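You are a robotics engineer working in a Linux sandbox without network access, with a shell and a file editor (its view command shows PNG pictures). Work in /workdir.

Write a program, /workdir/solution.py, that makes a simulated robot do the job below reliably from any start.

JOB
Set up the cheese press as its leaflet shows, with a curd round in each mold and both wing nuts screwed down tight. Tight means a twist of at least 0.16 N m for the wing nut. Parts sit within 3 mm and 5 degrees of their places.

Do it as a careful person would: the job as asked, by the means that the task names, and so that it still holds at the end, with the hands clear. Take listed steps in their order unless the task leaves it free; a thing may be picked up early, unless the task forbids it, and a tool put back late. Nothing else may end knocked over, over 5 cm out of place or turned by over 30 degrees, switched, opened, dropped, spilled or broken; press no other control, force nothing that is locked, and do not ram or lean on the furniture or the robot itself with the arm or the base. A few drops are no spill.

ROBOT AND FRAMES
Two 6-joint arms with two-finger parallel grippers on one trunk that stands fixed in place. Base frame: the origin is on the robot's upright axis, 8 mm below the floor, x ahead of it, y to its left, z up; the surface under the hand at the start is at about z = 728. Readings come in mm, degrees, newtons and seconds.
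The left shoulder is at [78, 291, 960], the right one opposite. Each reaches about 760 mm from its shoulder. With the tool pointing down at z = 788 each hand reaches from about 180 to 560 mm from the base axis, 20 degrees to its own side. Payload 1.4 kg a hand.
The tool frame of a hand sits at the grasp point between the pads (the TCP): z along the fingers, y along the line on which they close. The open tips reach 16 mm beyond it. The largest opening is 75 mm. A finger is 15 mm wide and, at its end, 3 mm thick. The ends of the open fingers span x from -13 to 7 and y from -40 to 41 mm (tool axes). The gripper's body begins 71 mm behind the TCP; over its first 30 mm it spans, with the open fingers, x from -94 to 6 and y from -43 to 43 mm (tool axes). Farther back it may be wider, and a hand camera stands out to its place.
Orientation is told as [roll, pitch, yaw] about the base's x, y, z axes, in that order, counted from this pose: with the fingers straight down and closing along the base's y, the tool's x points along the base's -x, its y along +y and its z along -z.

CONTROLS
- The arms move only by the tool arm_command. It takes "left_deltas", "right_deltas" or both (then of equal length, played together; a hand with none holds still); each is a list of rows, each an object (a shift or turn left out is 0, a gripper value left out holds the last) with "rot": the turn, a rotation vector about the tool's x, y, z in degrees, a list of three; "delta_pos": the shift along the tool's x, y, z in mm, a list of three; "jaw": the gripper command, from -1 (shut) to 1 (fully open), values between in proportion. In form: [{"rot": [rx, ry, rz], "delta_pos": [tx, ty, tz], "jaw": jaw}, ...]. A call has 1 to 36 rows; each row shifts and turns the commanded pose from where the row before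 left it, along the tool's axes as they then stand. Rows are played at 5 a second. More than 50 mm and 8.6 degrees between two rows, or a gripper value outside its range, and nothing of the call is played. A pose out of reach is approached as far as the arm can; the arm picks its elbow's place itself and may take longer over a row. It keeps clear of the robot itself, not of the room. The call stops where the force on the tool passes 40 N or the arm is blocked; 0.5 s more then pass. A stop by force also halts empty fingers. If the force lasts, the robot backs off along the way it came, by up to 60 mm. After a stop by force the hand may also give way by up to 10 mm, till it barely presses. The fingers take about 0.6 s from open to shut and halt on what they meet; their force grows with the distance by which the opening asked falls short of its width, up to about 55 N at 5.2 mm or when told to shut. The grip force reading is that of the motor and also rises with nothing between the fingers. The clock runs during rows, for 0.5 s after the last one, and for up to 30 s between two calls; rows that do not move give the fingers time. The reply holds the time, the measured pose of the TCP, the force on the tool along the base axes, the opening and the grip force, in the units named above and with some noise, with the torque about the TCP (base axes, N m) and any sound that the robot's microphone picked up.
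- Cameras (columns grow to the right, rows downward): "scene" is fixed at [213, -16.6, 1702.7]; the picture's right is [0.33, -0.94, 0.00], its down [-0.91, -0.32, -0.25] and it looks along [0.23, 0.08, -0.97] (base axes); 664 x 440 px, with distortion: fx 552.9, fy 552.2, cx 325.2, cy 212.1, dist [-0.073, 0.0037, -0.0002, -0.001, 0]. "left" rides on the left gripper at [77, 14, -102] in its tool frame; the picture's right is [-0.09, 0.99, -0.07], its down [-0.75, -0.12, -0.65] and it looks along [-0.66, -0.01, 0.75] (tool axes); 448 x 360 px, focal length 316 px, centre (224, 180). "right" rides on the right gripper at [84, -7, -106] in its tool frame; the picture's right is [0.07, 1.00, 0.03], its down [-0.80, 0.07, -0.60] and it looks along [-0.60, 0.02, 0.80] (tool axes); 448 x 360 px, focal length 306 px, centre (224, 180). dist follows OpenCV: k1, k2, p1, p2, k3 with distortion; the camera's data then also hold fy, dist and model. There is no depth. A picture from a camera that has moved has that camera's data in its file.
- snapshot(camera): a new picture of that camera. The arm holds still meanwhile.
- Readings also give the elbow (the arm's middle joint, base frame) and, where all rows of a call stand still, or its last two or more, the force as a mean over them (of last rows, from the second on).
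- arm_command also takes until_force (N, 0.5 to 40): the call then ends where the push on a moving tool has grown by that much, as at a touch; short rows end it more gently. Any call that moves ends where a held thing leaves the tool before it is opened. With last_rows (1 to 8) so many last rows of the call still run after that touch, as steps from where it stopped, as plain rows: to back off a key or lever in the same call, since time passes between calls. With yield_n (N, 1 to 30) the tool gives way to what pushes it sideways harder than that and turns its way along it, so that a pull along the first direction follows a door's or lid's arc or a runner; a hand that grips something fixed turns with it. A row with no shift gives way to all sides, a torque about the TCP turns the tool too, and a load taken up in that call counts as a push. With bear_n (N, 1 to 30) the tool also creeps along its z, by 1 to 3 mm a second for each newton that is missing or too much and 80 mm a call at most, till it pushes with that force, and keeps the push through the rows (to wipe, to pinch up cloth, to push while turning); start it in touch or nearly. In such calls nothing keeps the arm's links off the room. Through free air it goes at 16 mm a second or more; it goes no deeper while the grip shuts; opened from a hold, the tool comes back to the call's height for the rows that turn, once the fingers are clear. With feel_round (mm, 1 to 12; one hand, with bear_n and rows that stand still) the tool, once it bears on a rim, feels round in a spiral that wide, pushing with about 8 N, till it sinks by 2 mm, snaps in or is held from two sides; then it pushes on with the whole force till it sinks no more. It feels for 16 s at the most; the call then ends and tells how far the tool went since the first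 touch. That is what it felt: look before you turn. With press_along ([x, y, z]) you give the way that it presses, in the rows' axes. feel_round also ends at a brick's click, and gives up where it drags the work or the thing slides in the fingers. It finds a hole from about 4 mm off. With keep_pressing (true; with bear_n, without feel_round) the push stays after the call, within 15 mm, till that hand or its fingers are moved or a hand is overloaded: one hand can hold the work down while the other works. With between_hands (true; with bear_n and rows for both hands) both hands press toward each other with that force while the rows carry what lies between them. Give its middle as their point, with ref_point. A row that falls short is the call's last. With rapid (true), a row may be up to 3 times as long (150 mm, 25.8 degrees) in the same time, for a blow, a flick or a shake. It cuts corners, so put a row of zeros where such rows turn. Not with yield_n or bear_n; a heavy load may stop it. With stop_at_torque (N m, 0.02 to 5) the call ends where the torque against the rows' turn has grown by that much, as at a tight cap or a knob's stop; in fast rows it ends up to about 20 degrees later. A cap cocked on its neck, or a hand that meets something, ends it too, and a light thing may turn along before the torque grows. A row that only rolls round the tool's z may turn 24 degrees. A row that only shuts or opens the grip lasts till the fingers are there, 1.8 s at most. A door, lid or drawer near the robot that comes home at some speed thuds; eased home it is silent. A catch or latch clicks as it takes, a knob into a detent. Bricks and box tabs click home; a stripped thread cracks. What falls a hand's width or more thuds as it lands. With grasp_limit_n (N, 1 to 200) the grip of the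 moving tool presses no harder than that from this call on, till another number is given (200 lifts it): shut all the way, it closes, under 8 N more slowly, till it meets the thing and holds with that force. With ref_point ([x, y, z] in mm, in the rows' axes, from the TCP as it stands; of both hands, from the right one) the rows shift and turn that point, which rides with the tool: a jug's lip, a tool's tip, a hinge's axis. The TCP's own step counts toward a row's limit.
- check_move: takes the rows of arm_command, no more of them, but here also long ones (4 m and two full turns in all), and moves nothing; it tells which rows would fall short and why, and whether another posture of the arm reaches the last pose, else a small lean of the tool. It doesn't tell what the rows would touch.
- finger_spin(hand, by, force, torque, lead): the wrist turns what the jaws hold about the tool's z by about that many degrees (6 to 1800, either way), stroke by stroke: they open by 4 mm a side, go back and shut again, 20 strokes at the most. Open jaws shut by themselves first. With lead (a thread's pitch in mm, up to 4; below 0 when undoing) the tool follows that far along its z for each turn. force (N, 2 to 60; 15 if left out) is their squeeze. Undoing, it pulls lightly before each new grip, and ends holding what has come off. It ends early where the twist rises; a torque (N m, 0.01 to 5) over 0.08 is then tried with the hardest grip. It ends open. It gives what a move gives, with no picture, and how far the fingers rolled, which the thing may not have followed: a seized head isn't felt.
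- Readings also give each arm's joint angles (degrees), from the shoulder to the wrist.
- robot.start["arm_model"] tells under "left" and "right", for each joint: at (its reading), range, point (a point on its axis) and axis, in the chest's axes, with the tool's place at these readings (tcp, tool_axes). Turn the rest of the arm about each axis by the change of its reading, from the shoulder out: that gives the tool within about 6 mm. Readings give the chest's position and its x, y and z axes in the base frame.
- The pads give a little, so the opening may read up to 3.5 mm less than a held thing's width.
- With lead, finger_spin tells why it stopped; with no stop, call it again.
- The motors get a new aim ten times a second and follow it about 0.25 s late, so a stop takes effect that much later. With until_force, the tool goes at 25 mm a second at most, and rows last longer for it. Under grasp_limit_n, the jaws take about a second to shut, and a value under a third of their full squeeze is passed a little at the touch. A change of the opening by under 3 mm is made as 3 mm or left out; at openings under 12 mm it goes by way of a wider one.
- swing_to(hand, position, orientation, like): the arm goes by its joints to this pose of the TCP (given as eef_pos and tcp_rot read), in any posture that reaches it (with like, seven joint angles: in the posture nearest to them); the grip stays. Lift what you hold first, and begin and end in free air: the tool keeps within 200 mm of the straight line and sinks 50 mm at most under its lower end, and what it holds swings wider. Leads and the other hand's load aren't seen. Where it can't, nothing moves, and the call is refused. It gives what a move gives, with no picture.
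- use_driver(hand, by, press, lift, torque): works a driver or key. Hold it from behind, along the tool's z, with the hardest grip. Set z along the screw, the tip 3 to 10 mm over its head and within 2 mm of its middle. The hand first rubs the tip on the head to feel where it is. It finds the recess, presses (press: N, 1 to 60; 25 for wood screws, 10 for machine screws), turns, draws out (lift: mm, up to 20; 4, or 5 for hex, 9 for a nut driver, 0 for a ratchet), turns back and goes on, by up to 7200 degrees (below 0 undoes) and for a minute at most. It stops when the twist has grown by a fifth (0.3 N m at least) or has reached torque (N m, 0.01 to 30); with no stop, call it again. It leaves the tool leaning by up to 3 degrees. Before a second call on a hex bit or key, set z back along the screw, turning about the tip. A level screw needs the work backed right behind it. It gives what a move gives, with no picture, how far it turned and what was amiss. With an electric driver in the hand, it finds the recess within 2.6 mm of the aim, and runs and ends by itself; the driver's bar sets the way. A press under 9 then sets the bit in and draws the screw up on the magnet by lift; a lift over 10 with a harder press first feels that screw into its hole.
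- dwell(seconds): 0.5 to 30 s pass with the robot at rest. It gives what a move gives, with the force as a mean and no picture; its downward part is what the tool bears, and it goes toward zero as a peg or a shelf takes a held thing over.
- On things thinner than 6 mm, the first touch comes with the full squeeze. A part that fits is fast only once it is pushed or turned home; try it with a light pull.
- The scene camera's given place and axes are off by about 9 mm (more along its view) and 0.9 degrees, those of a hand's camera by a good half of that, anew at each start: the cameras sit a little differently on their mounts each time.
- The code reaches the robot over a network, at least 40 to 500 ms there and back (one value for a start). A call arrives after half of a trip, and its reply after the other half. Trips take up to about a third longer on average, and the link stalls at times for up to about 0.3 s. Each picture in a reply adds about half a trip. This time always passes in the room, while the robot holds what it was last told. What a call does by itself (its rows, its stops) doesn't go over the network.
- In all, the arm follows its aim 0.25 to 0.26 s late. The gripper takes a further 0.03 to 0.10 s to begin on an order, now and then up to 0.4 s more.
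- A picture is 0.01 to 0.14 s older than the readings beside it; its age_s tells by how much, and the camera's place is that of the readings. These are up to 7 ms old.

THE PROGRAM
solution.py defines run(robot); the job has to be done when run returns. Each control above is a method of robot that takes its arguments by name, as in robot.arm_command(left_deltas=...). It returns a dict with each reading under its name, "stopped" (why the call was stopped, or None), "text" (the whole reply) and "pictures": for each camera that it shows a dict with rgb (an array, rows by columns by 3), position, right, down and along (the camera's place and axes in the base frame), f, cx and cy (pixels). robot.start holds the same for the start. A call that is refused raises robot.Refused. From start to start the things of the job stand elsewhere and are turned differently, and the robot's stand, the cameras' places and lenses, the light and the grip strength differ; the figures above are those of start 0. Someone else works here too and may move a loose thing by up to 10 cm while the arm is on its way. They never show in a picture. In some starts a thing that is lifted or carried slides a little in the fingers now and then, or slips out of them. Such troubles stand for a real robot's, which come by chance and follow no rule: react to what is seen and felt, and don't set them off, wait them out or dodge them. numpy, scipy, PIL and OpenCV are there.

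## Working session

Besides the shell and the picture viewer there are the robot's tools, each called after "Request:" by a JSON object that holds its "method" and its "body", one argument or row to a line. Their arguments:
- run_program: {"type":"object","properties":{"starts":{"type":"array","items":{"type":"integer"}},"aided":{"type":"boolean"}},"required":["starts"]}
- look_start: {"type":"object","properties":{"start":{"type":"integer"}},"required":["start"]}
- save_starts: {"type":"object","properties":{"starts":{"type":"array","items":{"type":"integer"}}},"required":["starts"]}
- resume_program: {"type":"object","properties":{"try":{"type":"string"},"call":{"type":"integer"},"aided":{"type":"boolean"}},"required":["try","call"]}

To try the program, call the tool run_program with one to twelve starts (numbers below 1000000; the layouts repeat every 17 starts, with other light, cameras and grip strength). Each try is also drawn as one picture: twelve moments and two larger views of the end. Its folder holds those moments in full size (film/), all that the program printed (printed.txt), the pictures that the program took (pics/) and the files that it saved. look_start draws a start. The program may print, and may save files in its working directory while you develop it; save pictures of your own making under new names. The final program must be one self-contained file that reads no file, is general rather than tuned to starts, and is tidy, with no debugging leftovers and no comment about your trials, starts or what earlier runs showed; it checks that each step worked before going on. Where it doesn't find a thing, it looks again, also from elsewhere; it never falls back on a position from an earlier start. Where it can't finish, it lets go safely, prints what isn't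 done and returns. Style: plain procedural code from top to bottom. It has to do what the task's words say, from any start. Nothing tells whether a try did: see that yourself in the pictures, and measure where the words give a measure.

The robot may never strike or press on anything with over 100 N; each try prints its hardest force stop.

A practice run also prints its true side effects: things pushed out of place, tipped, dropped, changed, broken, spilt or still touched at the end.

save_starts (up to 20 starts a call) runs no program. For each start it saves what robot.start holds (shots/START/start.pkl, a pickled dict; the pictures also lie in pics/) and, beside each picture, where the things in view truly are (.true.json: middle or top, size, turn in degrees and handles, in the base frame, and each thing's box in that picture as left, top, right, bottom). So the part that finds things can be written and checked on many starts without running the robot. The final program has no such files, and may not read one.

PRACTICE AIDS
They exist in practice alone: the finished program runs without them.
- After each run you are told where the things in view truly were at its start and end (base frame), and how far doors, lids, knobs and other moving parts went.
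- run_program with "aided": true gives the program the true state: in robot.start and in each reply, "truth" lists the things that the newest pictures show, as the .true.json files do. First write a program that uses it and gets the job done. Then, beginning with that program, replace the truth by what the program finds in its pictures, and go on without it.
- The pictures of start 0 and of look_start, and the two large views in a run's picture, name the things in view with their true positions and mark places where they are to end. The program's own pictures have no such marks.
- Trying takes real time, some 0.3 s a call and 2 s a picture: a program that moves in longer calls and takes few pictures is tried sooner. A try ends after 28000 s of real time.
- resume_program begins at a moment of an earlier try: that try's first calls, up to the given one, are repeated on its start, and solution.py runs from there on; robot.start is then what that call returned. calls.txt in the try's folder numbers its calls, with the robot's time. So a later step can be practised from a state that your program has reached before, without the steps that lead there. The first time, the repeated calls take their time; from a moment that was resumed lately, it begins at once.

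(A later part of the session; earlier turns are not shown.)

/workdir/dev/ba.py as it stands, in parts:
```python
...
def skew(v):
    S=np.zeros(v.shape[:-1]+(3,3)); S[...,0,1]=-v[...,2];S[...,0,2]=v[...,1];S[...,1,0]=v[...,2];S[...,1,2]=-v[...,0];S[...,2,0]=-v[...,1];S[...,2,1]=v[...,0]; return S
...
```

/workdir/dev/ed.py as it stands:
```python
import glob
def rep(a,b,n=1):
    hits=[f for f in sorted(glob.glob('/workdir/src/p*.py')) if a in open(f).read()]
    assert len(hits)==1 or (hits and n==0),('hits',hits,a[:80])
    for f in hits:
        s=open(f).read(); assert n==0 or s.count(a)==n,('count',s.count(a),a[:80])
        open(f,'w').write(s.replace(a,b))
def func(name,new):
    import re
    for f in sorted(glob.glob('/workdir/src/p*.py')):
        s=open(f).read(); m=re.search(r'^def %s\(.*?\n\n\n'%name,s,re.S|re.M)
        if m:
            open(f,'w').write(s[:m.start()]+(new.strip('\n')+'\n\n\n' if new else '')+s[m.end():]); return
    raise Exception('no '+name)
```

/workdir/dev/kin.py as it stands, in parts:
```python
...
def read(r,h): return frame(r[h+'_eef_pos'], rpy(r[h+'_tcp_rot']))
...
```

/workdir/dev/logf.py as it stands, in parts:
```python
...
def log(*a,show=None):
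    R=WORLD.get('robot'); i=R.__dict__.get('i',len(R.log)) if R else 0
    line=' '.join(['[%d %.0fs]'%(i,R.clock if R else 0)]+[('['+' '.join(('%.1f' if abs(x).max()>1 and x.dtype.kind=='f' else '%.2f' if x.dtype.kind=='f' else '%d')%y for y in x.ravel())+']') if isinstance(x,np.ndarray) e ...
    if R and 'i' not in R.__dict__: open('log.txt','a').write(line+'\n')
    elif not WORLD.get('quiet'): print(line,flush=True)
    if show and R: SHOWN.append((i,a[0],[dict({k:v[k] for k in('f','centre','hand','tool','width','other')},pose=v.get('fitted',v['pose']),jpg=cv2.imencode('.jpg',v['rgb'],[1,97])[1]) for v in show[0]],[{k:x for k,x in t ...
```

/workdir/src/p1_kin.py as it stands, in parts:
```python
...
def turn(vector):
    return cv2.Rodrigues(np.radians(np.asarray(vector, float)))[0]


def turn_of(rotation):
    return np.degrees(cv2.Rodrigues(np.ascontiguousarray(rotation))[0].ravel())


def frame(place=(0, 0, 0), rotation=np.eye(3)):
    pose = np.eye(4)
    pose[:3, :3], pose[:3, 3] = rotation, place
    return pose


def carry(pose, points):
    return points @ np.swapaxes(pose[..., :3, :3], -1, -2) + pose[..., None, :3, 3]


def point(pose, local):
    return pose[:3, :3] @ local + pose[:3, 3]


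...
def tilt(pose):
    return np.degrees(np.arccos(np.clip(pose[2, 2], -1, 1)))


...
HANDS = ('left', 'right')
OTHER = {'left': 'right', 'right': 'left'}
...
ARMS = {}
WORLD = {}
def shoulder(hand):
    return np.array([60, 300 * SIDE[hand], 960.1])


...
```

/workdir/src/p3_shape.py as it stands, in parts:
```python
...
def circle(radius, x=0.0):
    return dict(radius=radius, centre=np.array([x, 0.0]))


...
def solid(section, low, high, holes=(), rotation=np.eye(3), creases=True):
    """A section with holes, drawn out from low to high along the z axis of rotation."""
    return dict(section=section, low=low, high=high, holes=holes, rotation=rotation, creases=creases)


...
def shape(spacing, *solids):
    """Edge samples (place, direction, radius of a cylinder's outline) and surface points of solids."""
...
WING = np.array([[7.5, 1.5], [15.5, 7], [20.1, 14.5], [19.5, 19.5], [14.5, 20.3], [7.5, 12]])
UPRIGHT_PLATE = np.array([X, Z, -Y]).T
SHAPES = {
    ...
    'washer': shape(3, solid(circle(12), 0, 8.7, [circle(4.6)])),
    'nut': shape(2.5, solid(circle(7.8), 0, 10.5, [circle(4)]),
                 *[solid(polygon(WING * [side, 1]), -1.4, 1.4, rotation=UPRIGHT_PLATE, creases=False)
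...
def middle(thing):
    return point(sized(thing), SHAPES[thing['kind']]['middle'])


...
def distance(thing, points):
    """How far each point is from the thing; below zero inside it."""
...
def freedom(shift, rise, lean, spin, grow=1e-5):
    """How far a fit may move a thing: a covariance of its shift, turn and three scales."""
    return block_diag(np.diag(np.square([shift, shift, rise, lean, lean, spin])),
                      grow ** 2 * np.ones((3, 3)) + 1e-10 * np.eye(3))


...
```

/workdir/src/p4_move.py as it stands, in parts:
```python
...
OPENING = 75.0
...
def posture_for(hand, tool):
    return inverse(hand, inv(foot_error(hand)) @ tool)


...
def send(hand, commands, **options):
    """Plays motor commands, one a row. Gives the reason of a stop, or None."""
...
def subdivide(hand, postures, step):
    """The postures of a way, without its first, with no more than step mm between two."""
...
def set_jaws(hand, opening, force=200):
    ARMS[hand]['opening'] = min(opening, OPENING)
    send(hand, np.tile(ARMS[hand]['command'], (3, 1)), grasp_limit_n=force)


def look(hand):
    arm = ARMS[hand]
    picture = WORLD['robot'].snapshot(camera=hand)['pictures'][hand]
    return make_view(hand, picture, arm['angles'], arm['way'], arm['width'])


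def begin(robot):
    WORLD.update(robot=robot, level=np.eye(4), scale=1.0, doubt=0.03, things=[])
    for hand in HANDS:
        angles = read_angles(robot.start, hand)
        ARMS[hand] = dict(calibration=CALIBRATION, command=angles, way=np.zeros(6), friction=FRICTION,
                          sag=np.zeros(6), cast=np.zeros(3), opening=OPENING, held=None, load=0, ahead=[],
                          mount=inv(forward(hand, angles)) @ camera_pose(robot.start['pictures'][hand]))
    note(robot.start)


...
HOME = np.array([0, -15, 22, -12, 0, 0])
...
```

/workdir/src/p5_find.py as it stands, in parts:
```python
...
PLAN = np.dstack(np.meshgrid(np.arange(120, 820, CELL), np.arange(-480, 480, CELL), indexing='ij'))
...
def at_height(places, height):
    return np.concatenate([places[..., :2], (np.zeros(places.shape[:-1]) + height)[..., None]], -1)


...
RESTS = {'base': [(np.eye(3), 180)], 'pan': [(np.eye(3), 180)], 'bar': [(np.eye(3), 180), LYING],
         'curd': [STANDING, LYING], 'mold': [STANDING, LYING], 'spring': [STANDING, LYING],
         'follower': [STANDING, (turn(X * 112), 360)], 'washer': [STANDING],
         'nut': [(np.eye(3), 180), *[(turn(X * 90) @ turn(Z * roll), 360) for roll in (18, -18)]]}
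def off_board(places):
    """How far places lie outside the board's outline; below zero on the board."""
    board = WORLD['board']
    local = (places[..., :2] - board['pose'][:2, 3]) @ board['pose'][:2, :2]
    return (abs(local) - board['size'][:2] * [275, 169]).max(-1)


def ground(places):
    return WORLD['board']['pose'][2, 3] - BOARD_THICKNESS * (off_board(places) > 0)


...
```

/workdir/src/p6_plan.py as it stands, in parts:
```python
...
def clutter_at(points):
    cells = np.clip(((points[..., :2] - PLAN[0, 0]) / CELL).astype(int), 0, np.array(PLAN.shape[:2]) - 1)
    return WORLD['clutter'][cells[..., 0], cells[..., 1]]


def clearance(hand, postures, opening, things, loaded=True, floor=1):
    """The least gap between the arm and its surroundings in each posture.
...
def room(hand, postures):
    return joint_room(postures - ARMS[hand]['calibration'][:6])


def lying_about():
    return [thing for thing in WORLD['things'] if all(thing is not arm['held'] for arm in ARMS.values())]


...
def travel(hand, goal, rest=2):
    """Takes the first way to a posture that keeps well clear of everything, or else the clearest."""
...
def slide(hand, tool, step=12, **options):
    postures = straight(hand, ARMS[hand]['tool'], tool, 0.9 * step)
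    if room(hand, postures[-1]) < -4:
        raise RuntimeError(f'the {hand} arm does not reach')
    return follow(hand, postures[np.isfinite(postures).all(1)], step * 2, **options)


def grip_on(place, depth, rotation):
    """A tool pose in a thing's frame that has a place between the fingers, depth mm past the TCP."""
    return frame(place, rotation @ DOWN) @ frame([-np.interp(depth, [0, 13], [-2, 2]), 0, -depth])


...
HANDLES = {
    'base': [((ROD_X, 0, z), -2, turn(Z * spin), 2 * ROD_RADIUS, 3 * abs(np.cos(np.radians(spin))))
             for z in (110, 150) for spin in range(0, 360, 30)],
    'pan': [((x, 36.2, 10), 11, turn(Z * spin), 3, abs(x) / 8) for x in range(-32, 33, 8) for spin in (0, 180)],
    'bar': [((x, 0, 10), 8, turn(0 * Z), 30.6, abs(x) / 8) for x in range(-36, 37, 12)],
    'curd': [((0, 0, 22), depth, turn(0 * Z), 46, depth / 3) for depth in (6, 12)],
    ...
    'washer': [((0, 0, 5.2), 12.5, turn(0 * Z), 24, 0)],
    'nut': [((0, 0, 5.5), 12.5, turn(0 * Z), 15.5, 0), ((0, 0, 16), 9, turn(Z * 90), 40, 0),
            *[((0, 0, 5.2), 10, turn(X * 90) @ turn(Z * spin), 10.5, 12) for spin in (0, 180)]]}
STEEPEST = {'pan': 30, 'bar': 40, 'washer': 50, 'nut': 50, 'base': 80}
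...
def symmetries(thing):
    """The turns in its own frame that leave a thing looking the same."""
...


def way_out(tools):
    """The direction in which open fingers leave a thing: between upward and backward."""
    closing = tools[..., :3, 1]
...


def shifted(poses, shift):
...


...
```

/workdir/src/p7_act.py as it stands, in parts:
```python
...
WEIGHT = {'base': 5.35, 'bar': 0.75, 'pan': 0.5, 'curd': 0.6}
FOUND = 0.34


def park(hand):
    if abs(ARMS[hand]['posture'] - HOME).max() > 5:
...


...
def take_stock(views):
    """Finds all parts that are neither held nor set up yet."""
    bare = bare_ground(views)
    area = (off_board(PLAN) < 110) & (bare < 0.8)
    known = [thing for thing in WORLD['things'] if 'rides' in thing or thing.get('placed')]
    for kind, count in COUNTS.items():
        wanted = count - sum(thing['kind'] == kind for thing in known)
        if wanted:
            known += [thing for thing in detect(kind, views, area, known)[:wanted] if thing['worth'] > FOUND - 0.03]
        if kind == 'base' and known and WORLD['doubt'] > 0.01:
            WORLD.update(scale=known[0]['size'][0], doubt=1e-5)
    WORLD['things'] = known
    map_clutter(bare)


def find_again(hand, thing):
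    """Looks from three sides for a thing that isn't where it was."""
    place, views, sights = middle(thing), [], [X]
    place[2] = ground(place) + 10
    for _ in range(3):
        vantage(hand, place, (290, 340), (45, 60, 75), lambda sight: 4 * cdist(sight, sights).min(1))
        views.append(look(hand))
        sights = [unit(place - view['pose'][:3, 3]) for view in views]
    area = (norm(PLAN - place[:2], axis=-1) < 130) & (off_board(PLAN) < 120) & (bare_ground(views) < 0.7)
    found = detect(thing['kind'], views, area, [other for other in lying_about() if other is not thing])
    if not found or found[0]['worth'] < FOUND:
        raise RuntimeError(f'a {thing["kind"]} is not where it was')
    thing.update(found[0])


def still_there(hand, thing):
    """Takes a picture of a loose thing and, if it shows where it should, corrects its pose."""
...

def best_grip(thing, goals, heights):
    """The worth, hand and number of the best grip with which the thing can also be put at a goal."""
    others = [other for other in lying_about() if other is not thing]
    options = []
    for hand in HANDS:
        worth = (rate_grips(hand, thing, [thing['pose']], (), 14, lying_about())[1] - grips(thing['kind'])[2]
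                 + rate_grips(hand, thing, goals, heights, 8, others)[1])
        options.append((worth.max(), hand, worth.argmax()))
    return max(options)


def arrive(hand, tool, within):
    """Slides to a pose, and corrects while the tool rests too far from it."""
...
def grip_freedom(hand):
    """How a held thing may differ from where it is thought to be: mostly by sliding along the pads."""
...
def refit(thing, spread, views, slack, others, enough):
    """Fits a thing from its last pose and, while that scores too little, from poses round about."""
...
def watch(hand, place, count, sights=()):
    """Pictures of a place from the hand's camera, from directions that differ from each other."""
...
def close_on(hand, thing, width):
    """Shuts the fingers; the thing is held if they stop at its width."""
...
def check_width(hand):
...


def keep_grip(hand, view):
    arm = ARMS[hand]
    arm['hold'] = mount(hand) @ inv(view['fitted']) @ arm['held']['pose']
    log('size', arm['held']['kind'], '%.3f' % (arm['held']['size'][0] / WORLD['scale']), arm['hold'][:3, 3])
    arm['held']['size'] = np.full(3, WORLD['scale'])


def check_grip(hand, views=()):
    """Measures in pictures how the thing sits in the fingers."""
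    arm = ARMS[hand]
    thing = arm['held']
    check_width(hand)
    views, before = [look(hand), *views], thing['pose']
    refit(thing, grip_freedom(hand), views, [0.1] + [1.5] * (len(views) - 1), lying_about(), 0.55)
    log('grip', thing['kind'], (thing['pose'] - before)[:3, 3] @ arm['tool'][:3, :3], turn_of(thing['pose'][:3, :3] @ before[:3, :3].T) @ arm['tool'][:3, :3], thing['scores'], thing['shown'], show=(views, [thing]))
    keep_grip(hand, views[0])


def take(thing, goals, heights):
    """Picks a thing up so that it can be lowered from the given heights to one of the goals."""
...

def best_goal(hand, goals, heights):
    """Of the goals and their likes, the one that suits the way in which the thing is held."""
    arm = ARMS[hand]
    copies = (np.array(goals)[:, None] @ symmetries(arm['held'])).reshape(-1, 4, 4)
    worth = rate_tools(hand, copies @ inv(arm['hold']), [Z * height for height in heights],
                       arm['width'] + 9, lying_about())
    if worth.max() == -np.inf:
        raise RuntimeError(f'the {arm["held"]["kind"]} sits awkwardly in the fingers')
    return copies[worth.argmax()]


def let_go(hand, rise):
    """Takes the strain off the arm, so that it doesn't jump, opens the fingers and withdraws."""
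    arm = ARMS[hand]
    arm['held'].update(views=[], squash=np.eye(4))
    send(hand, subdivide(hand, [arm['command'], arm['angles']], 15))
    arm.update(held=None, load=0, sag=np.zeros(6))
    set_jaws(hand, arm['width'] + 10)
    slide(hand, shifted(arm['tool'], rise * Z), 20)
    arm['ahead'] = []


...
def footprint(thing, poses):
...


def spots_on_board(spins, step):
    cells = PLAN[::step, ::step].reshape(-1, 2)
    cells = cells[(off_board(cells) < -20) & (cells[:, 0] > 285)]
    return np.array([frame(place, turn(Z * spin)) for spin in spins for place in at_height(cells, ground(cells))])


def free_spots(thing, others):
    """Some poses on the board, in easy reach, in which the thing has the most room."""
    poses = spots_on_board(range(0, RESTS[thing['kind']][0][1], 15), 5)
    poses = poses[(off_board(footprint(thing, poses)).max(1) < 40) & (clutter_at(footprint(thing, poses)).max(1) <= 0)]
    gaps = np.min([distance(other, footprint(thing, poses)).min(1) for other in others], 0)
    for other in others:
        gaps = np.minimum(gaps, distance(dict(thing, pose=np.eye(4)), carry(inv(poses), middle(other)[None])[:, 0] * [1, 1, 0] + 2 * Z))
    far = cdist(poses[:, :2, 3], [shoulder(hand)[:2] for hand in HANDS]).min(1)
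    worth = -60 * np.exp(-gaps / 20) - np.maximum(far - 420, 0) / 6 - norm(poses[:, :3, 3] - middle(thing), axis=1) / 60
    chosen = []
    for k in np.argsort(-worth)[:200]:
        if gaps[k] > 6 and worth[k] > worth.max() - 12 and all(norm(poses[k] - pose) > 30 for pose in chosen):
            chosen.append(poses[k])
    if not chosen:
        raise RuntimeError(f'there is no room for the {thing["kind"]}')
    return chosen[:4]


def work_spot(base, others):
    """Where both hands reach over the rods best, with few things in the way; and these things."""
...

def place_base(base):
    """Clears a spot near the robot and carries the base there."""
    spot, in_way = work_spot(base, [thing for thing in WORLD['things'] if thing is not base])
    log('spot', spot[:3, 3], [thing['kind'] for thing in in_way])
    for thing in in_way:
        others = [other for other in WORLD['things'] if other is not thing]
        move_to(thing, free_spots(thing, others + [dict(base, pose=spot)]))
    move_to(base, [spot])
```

View /workdir/dev/v.png

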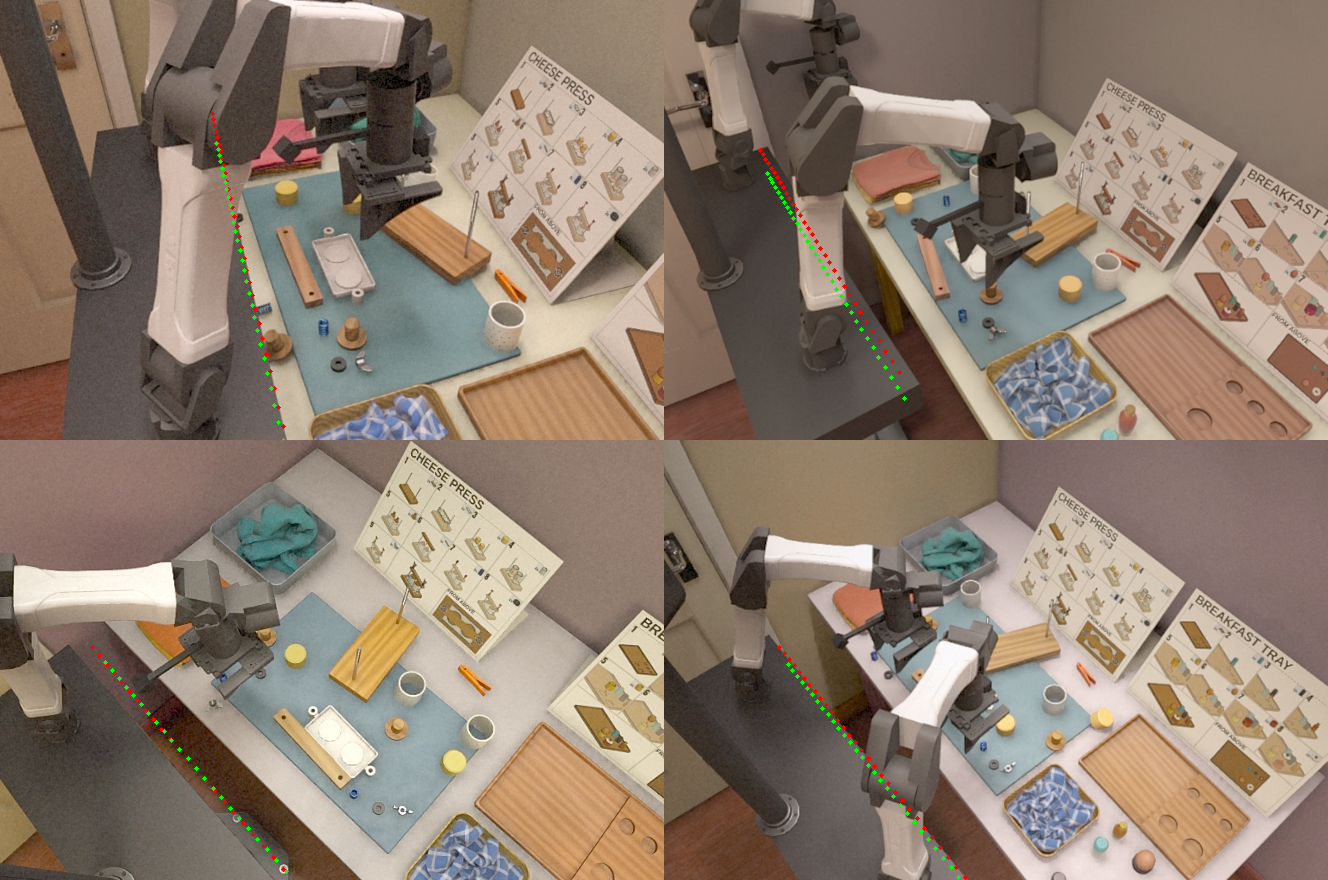

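```bash
cd /workdir; cp -r src /tmp/src_bak1; cd dev; cat > /tmp/e1.py <<'E'
import sys; sys.path.insert(0,'/workdir/dev')
from ed import *
rep("""    'nut': [((0, 0, 5.5), 12.5, turn(0 * Z), 15.5, 0), ((0, 0, 16), 9, turn(Z * 90), 40, 0),
            *[((0, 0, 5.2), 10, turn(X * 90) @ turn(Z * spin), 10.5, 12) for spin in (0, 180)]]}""",
"""    'nut': [((0, 0, 16), 9, turn(Z * 90), WING_SPAN, 0), ((0, 0, 5.5), 12.5, turn(0 * Z), 15.5, 3),
            *[((0, 0, 5.2), 10, turn(X * 90) @ turn(Z * spin), HUB_HEIGHT, 0) for spin in (0, 180)]]}""")
rep("UPRIGHT_PLATE = np","WING_SPAN, HUB_HEIGHT = 40.0, 10.5\nUPRIGHT_PLATE = np")
rep("solid(circle(7.8), 0, 10.5,","solid(circle(7.8), 0, HUB_HEIGHT,")
func('grips','''
def grips(thing):
    """The ways to hold a thing: the tool's pose in its frame, the width held, and a handicap.

    For a thing that is awkward to get at, skewed copies of them are added.
    """
    kind = thing['kind']
    steepest, scale = STEEPEST.get(kind, 110), WORLD['scale']
    skews = [np.zeros(6), *np.random.default_rng(0).uniform(-1, 1, (24 * thing.get('awkward', 0), 6))]
    found = [(grip_on(np.array(place) * scale, depth, rotation @ turn(Y * pitch) @ turn(skew[:3] * [14, 5, 14]))
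              @ frame(skew[3:] * [2, 0, 2]), width * scale,
              handicap + abs(pitch) / (30 if kind == 'base' else 10) + 3 * norm(skew))
             for place, depth, rotation, width, handicap in HANDLES[kind]
             for pitch in range(-steepest, steepest + 1, 5 if steepest == 50 else 10) for skew in skews]
    return [np.array(column) for column in zip(*found)]
''')
func('rate_tools','''
def rate_tools(hand, stages, opening, things):
    """How good each of many tool poses is; stages holds them and the poses that the hand passes with them."""
    postures = posture_for(hand, np.array(stages))
    spare = room(hand, postures).min(0)
    gaps = np.where(spare > 0, 7.0, -4)
    for stage in postures:
        left = np.flatnonzero(gaps > -4)
        for batch in (left[first:first + 2000] for first in range(0, len(left), 2000)):
            gaps[batch] = np.minimum(gaps[batch], clearance(hand, stage[batch], opening, things, False, 4))
    worth = -12 * np.exp(-gaps / 2.5) - 12 / (np.clip(spare, 0, 12) + 2) - abs(postures[..., 5].mean(0)) / 120
    return np.where(gaps > -4, worth, -np.inf)
''')
func('rate_grips','''
def rate_grips(hand, thing, poses, moves, slack, things):
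    """For each grip on a thing at any of these poses: the best tool pose and its worth.

    The fingers stand open by slack; the hand makes the given moves, or goes along its way out if none.
    """
    holds, widths, _ = grips(thing)
    copies = (np.array(poses)[:, None] @ symmetries(thing)).reshape(-1, 4, 4)
    best_tools, best_worth = np.zeros((len(holds), 4, 4)), np.zeros(len(holds))
    for k, (hold, width) in enumerate(zip(holds, widths)):
        tools = copies @ hold
        tools = tools[tools[:, 2, 2] <= max(-0.1, tools[:, 2, 2].min())]
        stages = [move @ tools for move in moves] or [shifted(tools, back * way_out(tools)) for back in (0, 15, 45)]
        worth = rate_tools(hand, stages, min(width + slack, OPENING), things)
        best_tools[k], best_worth[k] = tools[worth.argmax()], worth.max()
    return best_tools, best_worth
''')
E
python - <<'E'
s=open('/tmp/e1.py').read()
i=s.index("func('rate_grips'")
s=s[:i]+'''func('rate_grips',\'\'\'
def rate_grips(hand, thing, poses, moves, slack, things, wanted=True):
    """For each wanted grip on a thing at any of these poses: the best tool pose and its worth.

    The fingers stand open by slack; the hand makes the given moves, or goes along its way out if none.
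    """
    holds, widths, _ = grips(thing)
    copies = (np.array(poses)[:, None] @ symmetries(thing)).reshape(-1, 4, 4)
    tools = copies @ holds[:, None]
    worth = np.full(tools.shape[:2], -np.inf)
    for width in np.unique(widths):
        chosen = ((widths == width) & wanted)[:, None] & (tools[..., 2, 2] < -0.1)
        some = tools[chosen]
        stages = [move @ some for move in moves] or [shifted(some, back * way_out(some)) for back in (0, 15, 45)]
        worth[chosen] = rate_tools(hand, stages, min(width + slack, OPENING), things)
    return tools[np.arange(len(tools)), worth.argmax(1)], worth.max(1)
\'\'\')
'''
exec(s)
E
cat > /tmp/e2.py <<'E'
import sys; sys.path.insert(0,'/workdir/dev')
from ed import *
rep("FOUND = 0.34\n","FOUND = 0.34\nFAIR, POOR = -14, -30\nLIFT = [frame(), frame(35 * Z)]\n")
rep('''def lying_about():
    return [thing for thing in WORLD['things'] if all(thing is not arm['held'] for arm in ARMS.values())]
''','''def lying_about(but=None):
    return [thing for thing in WORLD['things']
            if thing is not but and all(thing is not arm['held'] for arm in ARMS.values())]
''')
rep("[other for other in lying_about() if other is not thing]","lying_about(thing)",0)
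func('best_grip','''
def rate_picking(thing):
    """For each hand and grip: the tool's pose and how well the thing can be picked up so."""
    tools, worth = zip(*[rate_grips(hand, thing, [thing['pose']], (), 14, lying_about()) for hand in HANDS])
    return np.array(tools), worth - grips(thing)[2]


def rate_putting(thing, goals, moves, wanted=(True, True)):
    """For each hand and wanted grip: how well the thing can be brought to one of the goals so."""
    return np.array([rate_grips(hand, thing, goals, moves, 8, lying_about(thing), flags)[1]
                     for hand, flags in zip(HANDS, wanted)])


def best_of(worth):
    return np.unravel_index(worth.argmax(), worth.shape)
''')
func('take','''
def reach_for(hand, thing, tool, width):
    """Goes to a grip under the eye of the hand's camera and shuts the fingers. Gives whether they hold the thing."""
    arm, grip, back = ARMS[hand], inv(thing['pose']) @ tool, way_out(tool)
    arm['opening'] = min(max(width + 24, 55), OPENING)
    travel(hand, posture_for(hand, shifted(tool, 45 * back)), rest=3)
    if still_there(hand, thing):
        arm['opening'] = min(width + 14, OPENING)
        slide(hand, shifted(thing['pose'] @ grip, 16 * back))
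        if still_there(hand, thing):
            arrive(hand, thing['pose'] @ grip, 2)
            log('at', (inv(thing['pose'] @ grip) @ arm['tool'])[:3, 3], show=(thing['views'][-1:], [thing]))
            if close_on(hand, thing, width):
                arm['hold'][1, 3] -= point(arm['hold'] @ grip, 10 * Z)[1]
                return True
            set_jaws(hand, width + 14)
        slide(hand, shifted(tool, 45 * back))
    arm['opening'] = OPENING
    return False


def take(hand, thing, tool, width):
    """Picks a thing up. Gives whether that worked, and else finds where it is now."""
    park(OTHER[hand])
    if not reach_for(hand, thing, tool, width):
        find_again(hand, thing)
        return False
    thing.update(source=thing['pose'], awkward=0)
    slide(hand, shifted(ARMS[hand]['tool'], 16 * Z), 6, rest=0)
    slide(hand, shifted(tool, 45 * way_out(tool)))
    check_grip(hand)
    return True


def wing_grip():
    place, depth, rotation, _, _ = HANDLES['nut'][0]
    return grip_on(np.array(place) * WORLD['scale'], depth, rotation)


def meeting(giver):
    """A posture in which a hand offers its nut to the other one, and that one's grip on it."""
    taker, arm = OTHER[giver], ARMS[giver]
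    places = itertools.product((280, 340, 400, 460), (-120, -60, 0, 60, 120), ground(X) + np.array([130, 200, 270]))
    turns = [frame(rotation=turn(Z * bearing) @ turn(Y * lean) @ turn(Z * spin))
             for bearing in range(0, 360, 30) for lean in (20, 45, 70) for spin in range(0, 360, 30)]
    poses = (np.array([frame(place) for place in places])[:, None] @ turns).reshape(-1, 4, 4)
    options = []
    for grip in symmetries(arm['held']) @ wing_grip():
        giving, taking = (posture_for(hand, poses[:, None] @ tool @ [frame(), frame(-45 * Z)])
                          for hand, tool in ((giver, inv(arm['hold'])), (taker, grip)))
        good = np.minimum(room(giver, giving), room(taker, taking)).min(1) > 10
        options += [(a, b, grip) for a, b in zip(giving[good], taking[good])]
    for giving, taking, grip in sorted(options, key=lambda option: norm(np.array(option[:2]) - HOME)):
        arm['ahead'] = [giving[0]]
        gaps = np.r_[clearance(giver, giving, 30, lying_about()), clearance(taker, taking, 60, lying_about())]
        arm['ahead'] = []
        if (gaps > [25, 25, 4, 20]).all():
            return giving[0], grip
    raise RuntimeError('the hands find no place to meet')


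def hand_over(giver):
    """Passes a nut that was picked up on its side to the other hand, which takes it by the wing tips."""
    taker, arm = OTHER[giver], ARMS[giver]
    nut, (posture, grip) = arm['held'], meeting(giver)
    travel(giver, posture, rest=3)
    for _ in range(3):
        nut['views'] = [check_grip(giver)]
        arm['held'] = None
        try:
            taken = reach_for(taker, nut, nut['pose'] @ grip, WING_SPAN * WORLD['scale'])
        finally:
            arm['held'] = None if ARMS[taker]['held'] else nut
        if taken:
            set_jaws(giver, arm['width'] + 12)
            slide(giver, arm['tool'] @ frame(-45 * Z))
            set_jaws(giver, OPENING)
            check_grip(taker, [look(giver)])
            park(giver)
            return taker
    raise RuntimeError('the hands could not pass the nut')
''')
func('check_grip','''
def check_grip(hand, views=()):
    """Measures how the thing sits in the fingers, in a new picture, which it gives, and in other views."""
    arm = ARMS[hand]
    thing = arm['held']
    check_width(hand)
    views, before = [look(hand), *views], thing['pose']
    refit(thing, grip_freedom(hand), views, [0.1] + [1.5] * (len(views) - 1), lying_about(), 0.55)
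    log('grip', thing['kind'], (thing['pose'] - before)[:3, 3] @ arm['tool'][:3, :3], turn_of(thing['pose'][:3, :3] @ before[:3, :3].T) @ arm['tool'][:3, :3], thing['scores'], thing['shown'], show=(views, [thing]))
    keep_grip(hand, views[0])
    return views[0]
''')
rep("""    log('size', arm['held']['kind'], '%.3f' % (arm['held']['size'][0] / WORLD['scale']), arm['hold'][:3, 3])\n""","")
func('best_goal','''
def best_goal(hand, goals, moves):
    """Of the goals and their likes, the one that suits the way in which the thing is held; None if none does."""
    arm = ARMS[hand]
    copies = (np.array(goals)[:, None] @ symmetries(arm['held'])).reshape(-1, 4, 4)
    worth = rate_tools(hand, [move @ copies @ inv(arm['hold']) for move in moves], arm['width'] + 9, lying_about())
    log('goal', hand, '%.1f' % worth.max(), copies[worth.argmax()][:3, 3])
    return copies[worth.argmax()] if worth.max() > -np.inf else None


def relax(hand):
    """Takes the strain off the arm, so that it neither presses nor jumps when the fingers open."""
    send(hand, subdivide(hand, [ARMS[hand]['command'], ARMS[hand]['angles']], 15))
''')
func('let_go','''
def let_go(hand, rise):
    arm = ARMS[hand]
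    relax(hand)
    arm['held'].update(views=[], squash=np.eye(4))
    arm.update(held=None, load=0, sag=np.zeros(6))
    set_jaws(hand, arm['width'] + 10 + 5 * (arm['width'] > 30))
    slide(hand, shifted(arm['tool'], rise * Z), 20)
    arm['ahead'] = []
''')
func('move_to','''
def put_down(hand, goal):
    """Carries the held thing to a pose on the board and leaves it there."""
    arm, thing = ARMS[hand], ARMS[hand]['held']
    if goal is None:
        raise RuntimeError(f'the {thing["kind"]} sits awkwardly in the fingers')
    travel(hand, posture_for(hand, shifted(goal, 35 * Z) @ inv(arm['hold'])))
    check_grip(hand, watch(OTHER[hand], thing['pose'][:3, 3], thing['kind'] == 'base'))
    slide(hand, shifted(goal, 30 * Z) @ inv(arm['hold']), 6, rest=0)
    arrive(hand, shifted(goal, 8 * Z) @ inv(arm['hold']), 4)
    slide(hand, shifted(goal, -2 * Z) @ inv(arm['hold']), 4, free=False)
    let_go(hand, 35)
    set_jaws(hand, OPENING)
    views = [look(hand), look(OTHER[hand])]
    refit(thing, freedom(4, 2, 1, 4), views, 1, lying_about(), 0.5)
    log('moved', thing['kind'], (thing['pose'] - goal)[:3, 3], turn_of(thing['pose'][:3, :3] @ goal[:3, :3].T), thing['scores'], thing['shown'], show=(views, [thing]))
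    thing['views'] = views
    if thing['score'] < FOUND:
        find_again(hand, thing)
''')
func('spots_on_board','''
def spots_on_board(spins, step):
    cells = PLAN[::step, ::step].reshape(-1, 2)
    cells = cells[(off_board(cells) < -20) & (cells[:, 0] > 235)]
    return np.array([frame(place, turn(Z * spin)) for spin in spins for place in at_height(cells, ground(cells))])
''')
func('free_spots','''
def free_spots(thing, others, hands):
    """Some poses on the board, in easy reach of these hands, in which the thing has the most room."""
    poses = spots_on_board(range(0, RESTS[thing['kind']][0][1], 15), 5)
    poses = poses[(off_board(footprint(thing, poses)).max(1) < 40) & (clutter_at(footprint(thing, poses)).max(1) <= 0)]
    gaps = np.min([distance(other, footprint(thing, poses)).min(1) for other in others], 0)
    for other in others:
        under = carry(inv(poses), middle(other)[None])[:, 0] * [1, 1, 0] + 2 * Z
        gaps = np.minimum(gaps, distance(dict(thing, pose=np.eye(4)), under))
    far = cdist(poses[:, :2, 3], [shoulder(hand)[:2] for hand in hands]).max(1)
    worth = (-60 * np.exp(-gaps / 20) - np.maximum(far - 420, 0) / 6 - np.maximum(290 - poses[:, 0, 3], 0) / 8
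             - norm(poses[:, :3, 3] - middle(thing), axis=1) / 60)
    chosen = []
    for k in np.argsort(-worth)[:400]:
        if gaps[k] > 6 and worth[k] > worth.max() - 12 and all(
                norm((poses[k] - pose) * [40, 40, 40, 1]) > 30 for pose in chosen):
            chosen.append(poses[k])
    if not chosen:
        raise RuntimeError(f'there is no room for the {thing["kind"]}')
    return chosen[:16 if thing['kind'] == 'nut' else 6]


def fetch(thing, goals, moves, enough=FAIR):
    """Gets a thing into a hand that can bring it to one of the goals. Gives that hand and goal.

    Where no grip that is good enough suits both places, the thing is first stood on a better spot.
    """
    for _ in range(7):
        tools, picking = rate_picking(thing)
        if picking.max() < POOR and not thing.get('awkward'):
            thing['awkward'] = 1
            tools, picking = rate_picking(thing)
        _, widths, handicaps = grips(thing)
        putting = rate_putting(thing, goals, moves, np.isfinite(picking) | (handicaps < 2))
        worth, spots = picking + putting, None
        finisher = HANDS[best_of(putting - handicaps)[0]]
        passed = (widths == HUB_HEIGHT * WORLD['scale'])
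        worth[:, passed] = picking[:, passed]
        if worth.max() < enough:
            spots = free_spots(thing, lying_about(thing), (HANDS[best_of(picking)[0]], finisher))
            detour = picking + rate_putting(thing, spots, LIFT, np.isfinite(picking))
            gain = 3 if tilt(thing['pose']) % 135 < 45 else -5
            worth, spots = (detour, spots) if detour.max() > worth.max() + gain else (worth, None)
        side, number = best_of(worth)
        hand = HANDS[side]
        log('take', thing['kind'], middle(thing), 'tilt %.0f' % tilt(thing['pose']), hand, number, '%.1f' % worth.max(), 'pick %.1f' % picking[side, number], 'direct %.1f' % (picking + putting).max(), 'STAGED' * bool(spots), 'AWKWARD' * thing.get('awkward', 0))
        if worth.max() == -np.inf:
            break
        if not take(hand, thing, tools[side, number], widths[number]):
            continue
        if passed[number]:
            hand = hand_over(hand)
        goal = None if spots else best_goal(hand, goals, moves)
        if goal is not None:
            return hand, goal
        put_down(hand, best_goal(hand, spots or free_spots(thing, lying_about(), (hand, finisher)), LIFT))
        enough -= 10
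    raise RuntimeError(f'a {thing["kind"]} could not be picked up')
''')
func('place_base','''
def place_base(base):
    """Clears a spot near the robot and carries the base there."""
    spot, in_way = work_spot(base, lying_about(base))
    log('spot', spot[:3, 3], [thing['kind'] for thing in in_way])
    for thing in in_way:
        hand = HANDS[best_of(rate_picking(thing)[1])[0]]
        spots = free_spots(thing, lying_about(thing) + [dict(base, pose=spot)], [hand])
        put_down(*fetch(thing, spots, LIFT, -np.inf))
    put_down(*fetch(base, [spot], LIFT, -np.inf))
    if norm(base['pose'][:3, 3] - spot[:3, 3]) > 25:
        raise RuntimeError('the base did not reach its spot')
    base['pose'] = base['pose'] @ frame(rotation=turn(Z * 180 * (base['pose'][1, 0] < 0)))
    WORLD['base'] = base
''')
rep("if 'rides' in thing or thing.get('placed')]","if 'rides' in thing or thing is WORLD['base']]")
rep("doubt=0.03, things=[])","doubt=0.03, things=[], base=None)")
E
python /tmp/e2.py; grep -n "def " /workdir/src/p7_act.py | wc -l
```

```text
31
```

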